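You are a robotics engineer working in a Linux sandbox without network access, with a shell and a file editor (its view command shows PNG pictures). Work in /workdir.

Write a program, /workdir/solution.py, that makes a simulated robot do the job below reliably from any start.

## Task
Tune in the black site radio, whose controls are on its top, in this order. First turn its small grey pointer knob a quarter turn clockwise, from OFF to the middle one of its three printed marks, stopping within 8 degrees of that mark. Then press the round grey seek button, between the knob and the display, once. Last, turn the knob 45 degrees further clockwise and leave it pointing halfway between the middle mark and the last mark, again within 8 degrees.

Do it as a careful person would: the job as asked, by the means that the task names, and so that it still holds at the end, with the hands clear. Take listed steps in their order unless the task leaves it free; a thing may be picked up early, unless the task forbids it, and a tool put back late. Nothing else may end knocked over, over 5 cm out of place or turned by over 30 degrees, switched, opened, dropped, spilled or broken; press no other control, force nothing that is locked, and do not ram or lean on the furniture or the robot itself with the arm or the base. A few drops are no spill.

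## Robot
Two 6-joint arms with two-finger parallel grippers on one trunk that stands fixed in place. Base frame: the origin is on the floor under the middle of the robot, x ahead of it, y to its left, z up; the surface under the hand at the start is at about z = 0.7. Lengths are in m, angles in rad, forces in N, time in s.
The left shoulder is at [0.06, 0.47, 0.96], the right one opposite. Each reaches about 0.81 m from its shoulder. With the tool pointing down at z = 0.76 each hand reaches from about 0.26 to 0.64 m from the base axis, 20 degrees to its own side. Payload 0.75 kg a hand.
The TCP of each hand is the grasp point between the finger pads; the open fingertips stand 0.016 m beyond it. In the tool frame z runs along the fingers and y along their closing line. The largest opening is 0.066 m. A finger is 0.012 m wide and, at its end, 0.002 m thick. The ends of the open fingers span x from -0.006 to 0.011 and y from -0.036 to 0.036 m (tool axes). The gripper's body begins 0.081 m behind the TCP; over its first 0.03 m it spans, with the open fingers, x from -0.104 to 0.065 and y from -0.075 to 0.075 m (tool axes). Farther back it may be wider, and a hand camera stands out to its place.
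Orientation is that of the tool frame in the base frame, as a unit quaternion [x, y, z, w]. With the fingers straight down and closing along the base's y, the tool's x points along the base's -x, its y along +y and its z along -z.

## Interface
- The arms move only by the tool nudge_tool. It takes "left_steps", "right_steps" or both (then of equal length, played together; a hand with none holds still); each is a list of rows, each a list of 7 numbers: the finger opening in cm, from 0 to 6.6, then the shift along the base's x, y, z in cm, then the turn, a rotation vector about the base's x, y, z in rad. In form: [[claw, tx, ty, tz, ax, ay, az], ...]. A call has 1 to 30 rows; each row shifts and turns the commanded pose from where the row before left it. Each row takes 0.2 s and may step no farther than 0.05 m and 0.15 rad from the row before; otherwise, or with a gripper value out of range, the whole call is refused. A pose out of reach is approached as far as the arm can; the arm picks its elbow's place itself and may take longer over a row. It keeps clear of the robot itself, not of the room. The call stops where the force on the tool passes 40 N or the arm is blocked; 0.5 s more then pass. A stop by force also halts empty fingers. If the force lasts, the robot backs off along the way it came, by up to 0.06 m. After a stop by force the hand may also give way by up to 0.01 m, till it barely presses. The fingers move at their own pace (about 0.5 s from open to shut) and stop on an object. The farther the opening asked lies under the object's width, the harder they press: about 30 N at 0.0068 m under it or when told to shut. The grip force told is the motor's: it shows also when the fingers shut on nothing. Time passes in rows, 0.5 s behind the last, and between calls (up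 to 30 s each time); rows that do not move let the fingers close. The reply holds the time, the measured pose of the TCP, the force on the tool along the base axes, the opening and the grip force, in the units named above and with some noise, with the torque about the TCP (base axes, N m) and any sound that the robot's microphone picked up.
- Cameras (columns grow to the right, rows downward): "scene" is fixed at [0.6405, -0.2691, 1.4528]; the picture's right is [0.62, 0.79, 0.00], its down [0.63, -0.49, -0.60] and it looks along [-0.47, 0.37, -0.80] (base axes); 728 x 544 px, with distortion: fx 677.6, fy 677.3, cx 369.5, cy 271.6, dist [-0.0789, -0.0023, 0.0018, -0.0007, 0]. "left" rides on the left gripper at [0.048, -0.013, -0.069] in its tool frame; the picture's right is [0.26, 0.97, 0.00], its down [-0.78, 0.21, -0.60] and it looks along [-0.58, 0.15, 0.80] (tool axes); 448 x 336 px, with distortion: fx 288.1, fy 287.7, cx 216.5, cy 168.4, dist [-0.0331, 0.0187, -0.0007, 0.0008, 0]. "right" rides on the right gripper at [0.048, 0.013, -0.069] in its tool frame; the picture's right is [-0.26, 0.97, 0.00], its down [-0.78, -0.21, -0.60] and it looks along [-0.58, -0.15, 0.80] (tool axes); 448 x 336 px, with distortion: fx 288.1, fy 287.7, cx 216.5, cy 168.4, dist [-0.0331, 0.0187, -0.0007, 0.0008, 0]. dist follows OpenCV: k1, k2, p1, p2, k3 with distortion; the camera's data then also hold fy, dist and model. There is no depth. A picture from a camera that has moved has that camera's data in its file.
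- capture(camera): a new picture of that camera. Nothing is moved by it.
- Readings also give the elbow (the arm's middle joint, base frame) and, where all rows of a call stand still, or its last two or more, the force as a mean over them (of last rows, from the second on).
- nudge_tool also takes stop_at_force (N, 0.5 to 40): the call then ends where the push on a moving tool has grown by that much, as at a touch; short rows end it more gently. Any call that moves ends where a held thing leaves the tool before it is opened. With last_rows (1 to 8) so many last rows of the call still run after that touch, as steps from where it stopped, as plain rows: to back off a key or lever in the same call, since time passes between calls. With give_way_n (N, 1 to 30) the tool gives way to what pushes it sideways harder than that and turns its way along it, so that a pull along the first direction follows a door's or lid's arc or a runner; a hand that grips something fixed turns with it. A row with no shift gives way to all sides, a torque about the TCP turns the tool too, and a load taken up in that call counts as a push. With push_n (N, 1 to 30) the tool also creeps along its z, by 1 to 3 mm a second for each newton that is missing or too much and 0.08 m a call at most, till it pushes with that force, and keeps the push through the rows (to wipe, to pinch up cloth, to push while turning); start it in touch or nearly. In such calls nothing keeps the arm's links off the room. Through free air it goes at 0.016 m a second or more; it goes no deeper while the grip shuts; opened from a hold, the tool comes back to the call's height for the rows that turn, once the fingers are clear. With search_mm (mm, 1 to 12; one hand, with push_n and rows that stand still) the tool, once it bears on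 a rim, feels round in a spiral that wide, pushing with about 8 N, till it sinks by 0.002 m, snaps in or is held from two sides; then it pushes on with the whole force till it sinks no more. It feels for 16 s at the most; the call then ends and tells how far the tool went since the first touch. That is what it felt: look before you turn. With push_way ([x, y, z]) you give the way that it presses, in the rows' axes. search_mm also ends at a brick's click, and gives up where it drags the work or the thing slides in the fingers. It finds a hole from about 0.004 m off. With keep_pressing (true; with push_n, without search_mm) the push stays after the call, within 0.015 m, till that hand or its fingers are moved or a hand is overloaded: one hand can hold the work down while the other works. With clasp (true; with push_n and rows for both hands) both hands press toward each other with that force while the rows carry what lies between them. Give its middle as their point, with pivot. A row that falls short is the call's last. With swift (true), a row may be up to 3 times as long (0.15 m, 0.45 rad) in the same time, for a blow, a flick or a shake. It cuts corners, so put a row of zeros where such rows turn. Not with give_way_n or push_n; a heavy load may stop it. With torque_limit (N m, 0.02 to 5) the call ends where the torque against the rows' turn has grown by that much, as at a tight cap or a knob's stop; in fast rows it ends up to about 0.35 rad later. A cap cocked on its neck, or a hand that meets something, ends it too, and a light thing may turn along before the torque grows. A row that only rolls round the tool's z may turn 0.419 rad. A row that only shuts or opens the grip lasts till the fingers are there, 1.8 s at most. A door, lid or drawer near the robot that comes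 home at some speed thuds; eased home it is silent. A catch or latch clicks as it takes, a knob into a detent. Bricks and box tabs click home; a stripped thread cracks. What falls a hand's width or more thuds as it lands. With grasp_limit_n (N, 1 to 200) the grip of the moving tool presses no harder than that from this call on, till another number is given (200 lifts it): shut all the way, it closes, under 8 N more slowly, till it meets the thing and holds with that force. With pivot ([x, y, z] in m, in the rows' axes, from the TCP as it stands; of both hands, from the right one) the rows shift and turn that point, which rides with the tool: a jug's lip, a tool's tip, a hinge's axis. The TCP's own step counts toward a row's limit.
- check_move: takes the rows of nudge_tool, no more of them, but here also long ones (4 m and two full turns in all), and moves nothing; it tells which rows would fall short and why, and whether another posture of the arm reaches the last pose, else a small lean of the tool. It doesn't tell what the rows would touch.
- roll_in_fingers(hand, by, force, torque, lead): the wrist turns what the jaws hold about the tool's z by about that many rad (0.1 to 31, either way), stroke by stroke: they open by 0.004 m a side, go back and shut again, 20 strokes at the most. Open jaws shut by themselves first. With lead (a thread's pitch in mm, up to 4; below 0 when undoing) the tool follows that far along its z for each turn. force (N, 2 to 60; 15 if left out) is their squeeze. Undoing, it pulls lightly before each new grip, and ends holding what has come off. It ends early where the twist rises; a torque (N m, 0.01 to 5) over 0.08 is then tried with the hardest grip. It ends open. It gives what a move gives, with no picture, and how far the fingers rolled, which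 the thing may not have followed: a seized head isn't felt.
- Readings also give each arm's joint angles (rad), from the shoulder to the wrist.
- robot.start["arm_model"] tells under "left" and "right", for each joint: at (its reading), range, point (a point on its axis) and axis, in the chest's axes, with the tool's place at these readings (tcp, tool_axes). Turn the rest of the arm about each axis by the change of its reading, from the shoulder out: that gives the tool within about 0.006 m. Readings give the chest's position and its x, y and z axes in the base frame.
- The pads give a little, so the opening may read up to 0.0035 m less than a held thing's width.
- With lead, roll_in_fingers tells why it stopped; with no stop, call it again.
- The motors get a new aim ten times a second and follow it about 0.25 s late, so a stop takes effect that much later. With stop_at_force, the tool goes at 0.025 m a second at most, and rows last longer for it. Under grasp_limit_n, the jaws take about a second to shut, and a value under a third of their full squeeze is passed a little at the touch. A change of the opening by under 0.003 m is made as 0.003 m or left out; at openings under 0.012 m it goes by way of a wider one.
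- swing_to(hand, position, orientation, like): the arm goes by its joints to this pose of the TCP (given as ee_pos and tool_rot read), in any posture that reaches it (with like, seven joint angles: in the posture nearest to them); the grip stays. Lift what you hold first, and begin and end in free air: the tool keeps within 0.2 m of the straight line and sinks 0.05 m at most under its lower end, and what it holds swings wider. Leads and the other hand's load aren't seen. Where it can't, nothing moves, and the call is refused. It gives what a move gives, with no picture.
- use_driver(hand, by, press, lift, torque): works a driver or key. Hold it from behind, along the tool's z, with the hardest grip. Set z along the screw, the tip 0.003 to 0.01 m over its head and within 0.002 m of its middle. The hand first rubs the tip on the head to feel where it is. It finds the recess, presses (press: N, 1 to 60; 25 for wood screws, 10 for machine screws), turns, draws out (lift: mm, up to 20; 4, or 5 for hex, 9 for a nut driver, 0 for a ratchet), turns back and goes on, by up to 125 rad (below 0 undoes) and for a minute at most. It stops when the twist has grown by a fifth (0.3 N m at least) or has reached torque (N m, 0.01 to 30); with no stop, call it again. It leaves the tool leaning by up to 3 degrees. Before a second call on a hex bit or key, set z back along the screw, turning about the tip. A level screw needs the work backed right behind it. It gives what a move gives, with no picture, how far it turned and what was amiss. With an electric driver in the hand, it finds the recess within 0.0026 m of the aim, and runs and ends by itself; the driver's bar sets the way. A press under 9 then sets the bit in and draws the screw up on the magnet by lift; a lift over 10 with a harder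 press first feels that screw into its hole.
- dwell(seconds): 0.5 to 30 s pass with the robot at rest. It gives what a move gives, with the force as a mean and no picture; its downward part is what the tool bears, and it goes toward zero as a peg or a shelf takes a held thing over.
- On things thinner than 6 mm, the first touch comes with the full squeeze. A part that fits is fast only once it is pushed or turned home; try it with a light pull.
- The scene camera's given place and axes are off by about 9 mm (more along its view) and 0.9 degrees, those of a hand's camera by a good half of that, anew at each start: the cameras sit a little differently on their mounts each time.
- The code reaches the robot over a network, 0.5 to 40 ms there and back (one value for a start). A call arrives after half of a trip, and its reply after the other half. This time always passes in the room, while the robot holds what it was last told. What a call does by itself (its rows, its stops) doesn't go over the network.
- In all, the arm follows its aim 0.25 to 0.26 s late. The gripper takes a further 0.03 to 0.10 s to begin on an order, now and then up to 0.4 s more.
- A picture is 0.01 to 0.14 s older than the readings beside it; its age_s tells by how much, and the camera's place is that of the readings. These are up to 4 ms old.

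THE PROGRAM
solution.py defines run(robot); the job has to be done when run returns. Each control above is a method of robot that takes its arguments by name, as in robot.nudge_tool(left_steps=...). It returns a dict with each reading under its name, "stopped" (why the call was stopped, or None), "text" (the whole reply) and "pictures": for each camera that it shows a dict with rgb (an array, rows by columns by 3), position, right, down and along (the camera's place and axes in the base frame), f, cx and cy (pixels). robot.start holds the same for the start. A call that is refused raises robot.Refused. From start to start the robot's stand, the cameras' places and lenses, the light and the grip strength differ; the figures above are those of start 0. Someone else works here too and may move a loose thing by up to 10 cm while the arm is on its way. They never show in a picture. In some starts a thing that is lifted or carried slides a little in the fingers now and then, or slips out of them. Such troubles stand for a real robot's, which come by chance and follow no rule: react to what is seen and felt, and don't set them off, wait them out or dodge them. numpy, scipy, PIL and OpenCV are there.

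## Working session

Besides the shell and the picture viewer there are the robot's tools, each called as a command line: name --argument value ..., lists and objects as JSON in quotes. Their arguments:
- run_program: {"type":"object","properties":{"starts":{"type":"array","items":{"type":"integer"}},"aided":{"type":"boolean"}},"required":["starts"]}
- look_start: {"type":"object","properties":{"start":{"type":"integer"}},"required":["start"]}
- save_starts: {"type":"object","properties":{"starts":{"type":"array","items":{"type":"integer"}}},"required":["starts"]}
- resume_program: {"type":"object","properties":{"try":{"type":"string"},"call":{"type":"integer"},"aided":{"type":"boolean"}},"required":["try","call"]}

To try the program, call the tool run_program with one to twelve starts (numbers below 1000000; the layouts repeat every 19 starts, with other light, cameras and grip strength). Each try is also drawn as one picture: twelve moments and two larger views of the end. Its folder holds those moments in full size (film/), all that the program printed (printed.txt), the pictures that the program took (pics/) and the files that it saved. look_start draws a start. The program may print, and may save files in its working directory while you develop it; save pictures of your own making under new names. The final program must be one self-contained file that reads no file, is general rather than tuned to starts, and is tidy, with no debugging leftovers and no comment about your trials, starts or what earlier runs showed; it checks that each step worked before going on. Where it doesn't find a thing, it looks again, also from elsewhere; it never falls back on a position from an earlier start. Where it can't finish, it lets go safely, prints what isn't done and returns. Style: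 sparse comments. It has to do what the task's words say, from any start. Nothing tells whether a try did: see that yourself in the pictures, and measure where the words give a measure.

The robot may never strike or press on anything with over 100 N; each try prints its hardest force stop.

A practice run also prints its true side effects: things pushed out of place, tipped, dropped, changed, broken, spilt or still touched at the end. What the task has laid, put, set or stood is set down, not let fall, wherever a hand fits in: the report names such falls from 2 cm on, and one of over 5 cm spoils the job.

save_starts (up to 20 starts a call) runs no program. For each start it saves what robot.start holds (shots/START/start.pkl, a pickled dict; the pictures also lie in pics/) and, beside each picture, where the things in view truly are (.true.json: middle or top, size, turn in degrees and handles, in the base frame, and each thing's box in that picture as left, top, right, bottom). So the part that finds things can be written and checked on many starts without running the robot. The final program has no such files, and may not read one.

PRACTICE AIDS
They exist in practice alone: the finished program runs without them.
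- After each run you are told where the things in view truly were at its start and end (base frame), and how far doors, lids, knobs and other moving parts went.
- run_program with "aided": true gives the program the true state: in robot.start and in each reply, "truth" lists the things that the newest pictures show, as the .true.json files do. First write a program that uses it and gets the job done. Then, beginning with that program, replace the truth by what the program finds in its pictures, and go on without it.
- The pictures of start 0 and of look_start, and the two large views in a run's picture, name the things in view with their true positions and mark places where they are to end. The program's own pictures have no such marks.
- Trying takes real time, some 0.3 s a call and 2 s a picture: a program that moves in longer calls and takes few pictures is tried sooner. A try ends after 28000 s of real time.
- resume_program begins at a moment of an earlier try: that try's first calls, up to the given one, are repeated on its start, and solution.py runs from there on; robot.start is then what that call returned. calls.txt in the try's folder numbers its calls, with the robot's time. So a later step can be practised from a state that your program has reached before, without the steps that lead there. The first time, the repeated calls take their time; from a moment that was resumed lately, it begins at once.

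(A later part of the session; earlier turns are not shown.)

View /tmp/m.png

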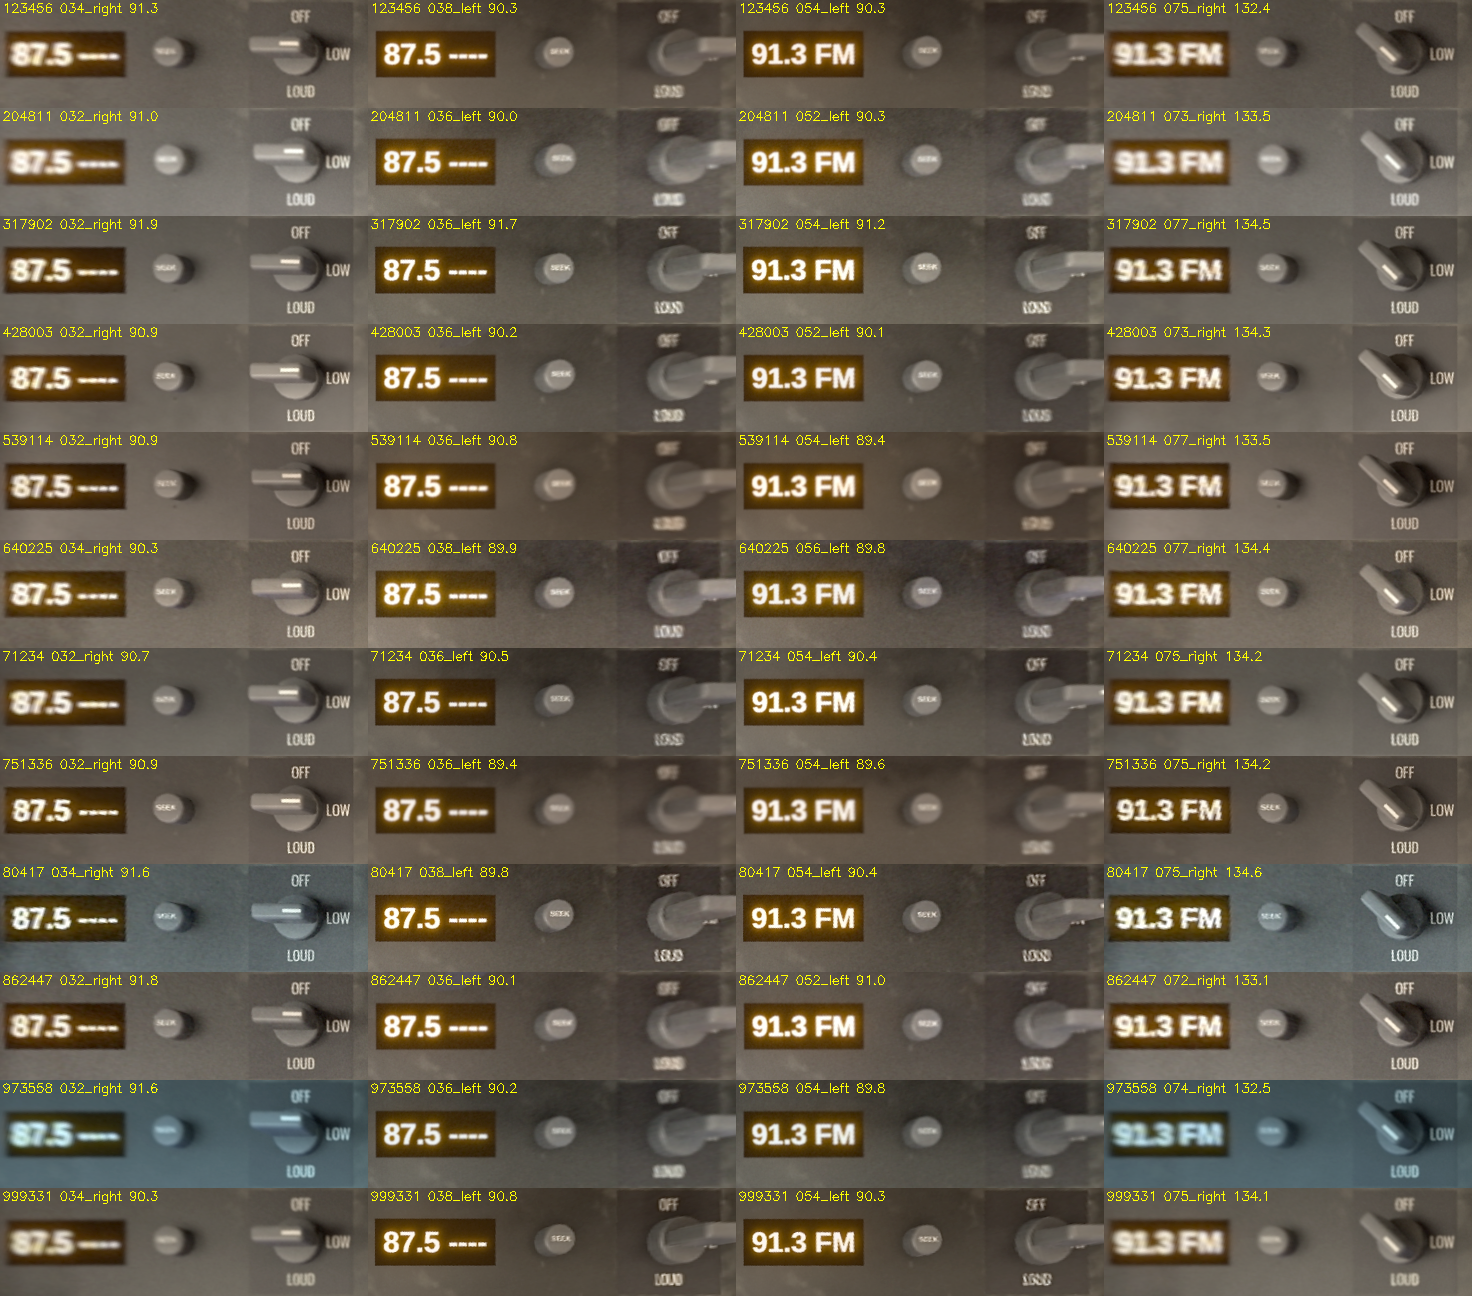

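View /workdir/runs/013_start973558/film.png

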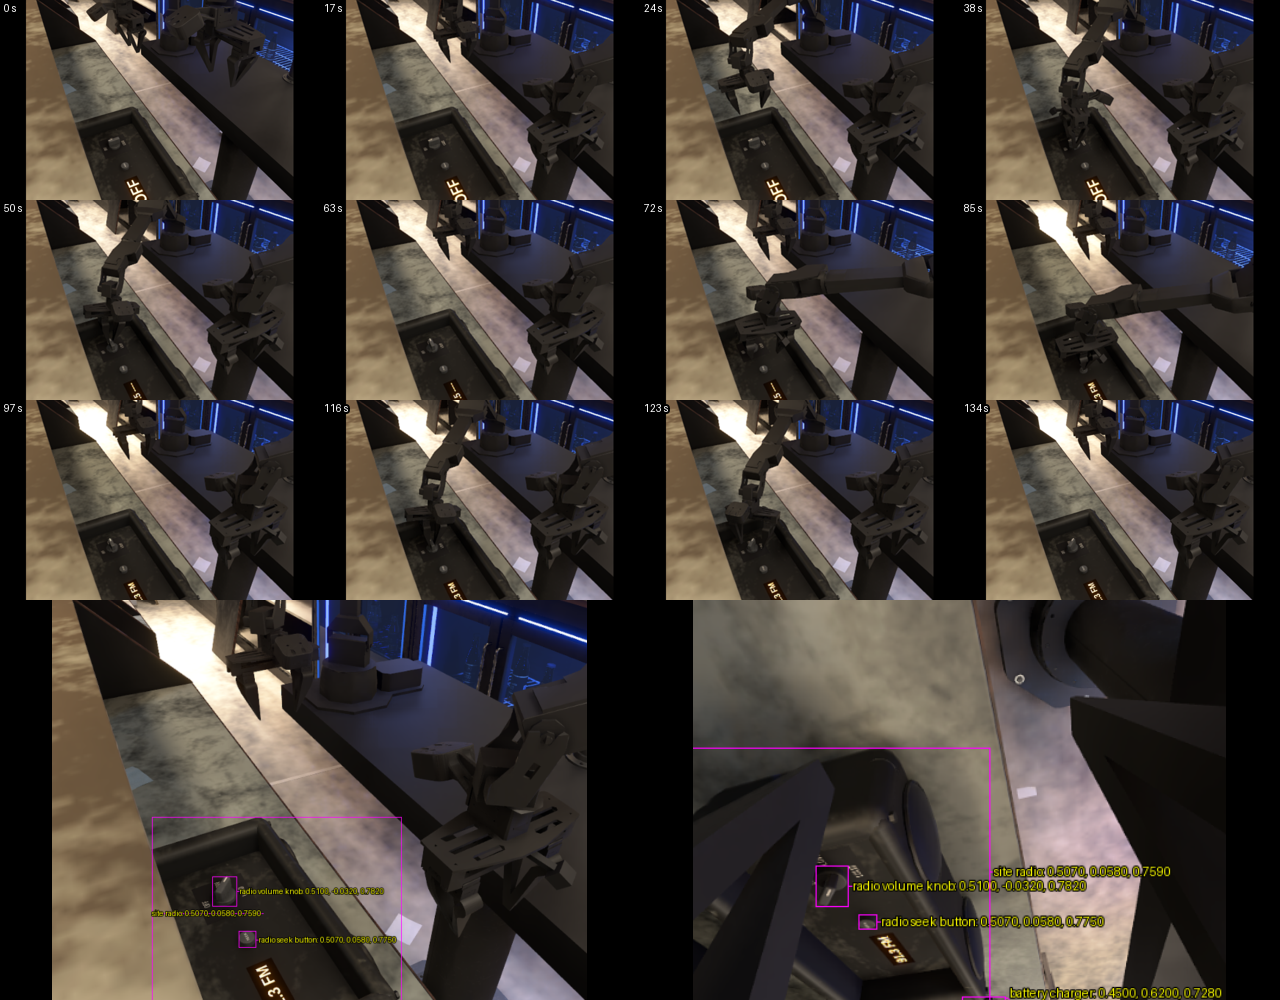

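```bash
cd /workdir; for d in runs/011_* runs/013_*; do echo -n "$d "; awk '{printf "%s", ($4=="capture"?"|":"n")}' $d/calls.txt; echo; done; grep -n -i -E "open\(|pickle|truth|debug|start [0-9]|trial" solution.py; sed -n 484,530p solution.py
```

```text
runs/011_start1900 n|n|n|n|n|n|n|n|nnnnnnn|nn|n|n|n|nnnnn|nn|n|n|n|nnnnnn|n
runs/011_start1901 n|n|n|n|n|n|n|n|n|nnnnnnn|nn|n|n|n|nnnnn|nn|n|n|n|n|nnnnnn|n
runs/011_start1902 n|n|n|n|n|n|n|n|n|nnnnnnn|nn|n|n|n|n|nnnnn|nn|n|n|n|n|nnnnnn|n
runs/011_start2303 n|n|n|n|n|n|n|n|nnnnnnn|nn|n|n|n|n|nnnnn|nn|n|n|n|nnnnnn|n
runs/011_start2304 n|n|n|n|n|n|n|n|n|n|n|nnnnnnn|nn|n|n|n|nnnnn|nn|n|n|n|n|nnnnnn|n
runs/011_start2305 n|n|n|n|n|n|n|n|n|n|n|nnnnnnn|nn|n|n|n|nnnnn|nn|n|n|n|nnnnnn|n
runs/011_start3711 n|n|n|n|n|n|n|n|nnnnnnn|nn|n|n|n|nnnnn|nn|n|n|n|nnnnnn|n
runs/011_start3712 n|n|n|n|n|n|n|n|n|nnnnnnn|nn|n|n|n|nnnnn|nn|n|n|n|n|nnnnnn|n
runs/011_start3713 n|n|n|n|n|n|n|n|n|nnnnnnn|nn|n|n|n|n|nnnnn|nn|n|n|n|nnnnnn|n
runs/011_start5018 n|n|n|n|n|n|n|n|n|nnnnnnn|nn|n|n|n|n|nnnnn|nn|n|n|n|n|nnnnnn|n
runs/011_start5019 n|n|n|n|n|n|n|n|n|nnnnnnn|nn|n|n|n|nnnnn|nn|n|n|n|nnnnnn|n
runs/011_start5020 n|n|n|n|n|n|n|n|nnnnnnn|nn|n|n|n|nnnnn|nn|n|n|n|nnnnnn|n
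runs/013_start123456 n|n|n|n|n|n|n|n|n|nnnnnnn|nn|n|n|n|nnnnn|nn|n|n|n|nnnnnn|n
runs/013_start204811 n|n|n|n|n|n|n|n|nnnnnnn|nn|n|n|n|nnnnn|nn|n|n|n|nnnnnn|n
runs/013_start317902 n|n|n|n|n|n|n|n|nnnnnnn|nn|n|n|n|n|nnnnn|nn|n|n|n|n|nnnnnn|n
runs/013_start428003 n|n|n|n|n|n|n|n|nnnnnnn|nn|n|n|n|nnnnn|nn|n|n|n|nnnnnn|n
runs/013_start539114 n|n|n|n|n|n|n|n|nnnnnnn|nn|n|n|n|n|nnnnn|nn|n|n|n|n|nnnnnn|n
runs/013_start640225 n|n|n|n|n|n|n|n|n|nnnnnnn|nn|n|n|n|n|nnnnn|nn|n|n|n|nnnnnn|n
runs/013_start71234 n|n|n|n|n|n|n|n|nnnnnnn|nn|n|n|n|n|nnnnn|nn|n|n|n|nnnnnn|n
runs/013_start751336 n|n|n|n|n|n|n|n|nnnnnnn|nn|n|n|n|n|nnnnn|nn|n|n|n|nnnnnn|n
runs/013_start80417 n|n|n|n|n|n|n|n|n|nnnnnnn|nn|n|n|n|nnnnn|nn|n|n|n|nnnnnn|n
runs/013_start862447 n|n|n|n|n|n|n|n|nnnnnnn|nn|n|n|n|nnnnn|nn|n|n|n|nnnnnn|n
runs/013_start973558 n|n|n|n|n|n|n|n|nnnnnnn|nn|n|n|n|n|nnnnn|nn|n|n|n|nnnnnn|n
runs/013_start999331 n|n|n|n|n|n|n|n|n|nnnnnnn|nn|n|n|n|nnnnn|nn|n|n|n|nnnnnn|n
CLOSE_ENOUGH = 3.5
ATTEMPTS = 4

Readout = namedtuple("Readout", "picture place")


def display_changed(before, after):
    """Only pictures from the same place count: from elsewhere a finger may hide the display."""
    return (np.linalg.norm(after.place - before.place) < 40 * MM
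            and likeness(after.picture, standardised(before.picture[4:-4, 4:-4])).max() < 0.75)


class Tuner:
    """The right hand works the knob and the left one the button; the idle hand waits aside."""

    def __init__(self, robot):
        self.robot = robot
        self.right, self.left = Arm(robot, "right"), Arm(robot, "left")
        self.panel = self.view = None

    def at(self, point, side):
        return self.panel @ pose(point) @ spin(-side)

    def search_views(self):
        """Sets of pictures to seek the radio in, the later ones from further places."""
        yield [View(picture) for picture in self.robot.start["pictures"].values()]
        yield [View(self.robot.capture(camera="scene")["pictures"]["scene"])]
        for arm in (self.right, self.left):
            for place in LOOKOUTS[arm.side]:
                lookout = WAITING[arm.side].copy()
                lookout[:3, 3] = place
                arm.move(lookout)
                view = arm.snap()
                arm.move(WAITING[arm.side])
                yield [view]

    def find_radio(self):
        # Pictures against different backgrounds make the fingers' outline stand out.
        for arm in (self.left, self.right):
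            for place in (pose(WAITING[arm.side][:3, 3], (0, 0, 90)), WAITING[arm.side]):
                arm.move(place)
                arm.snap()
        for views in self.search_views():
            best = max(map(find_display, views), key=lambda match: match.score)
            if best.score > 0.62:
                self.panel = best.frame
                return
```

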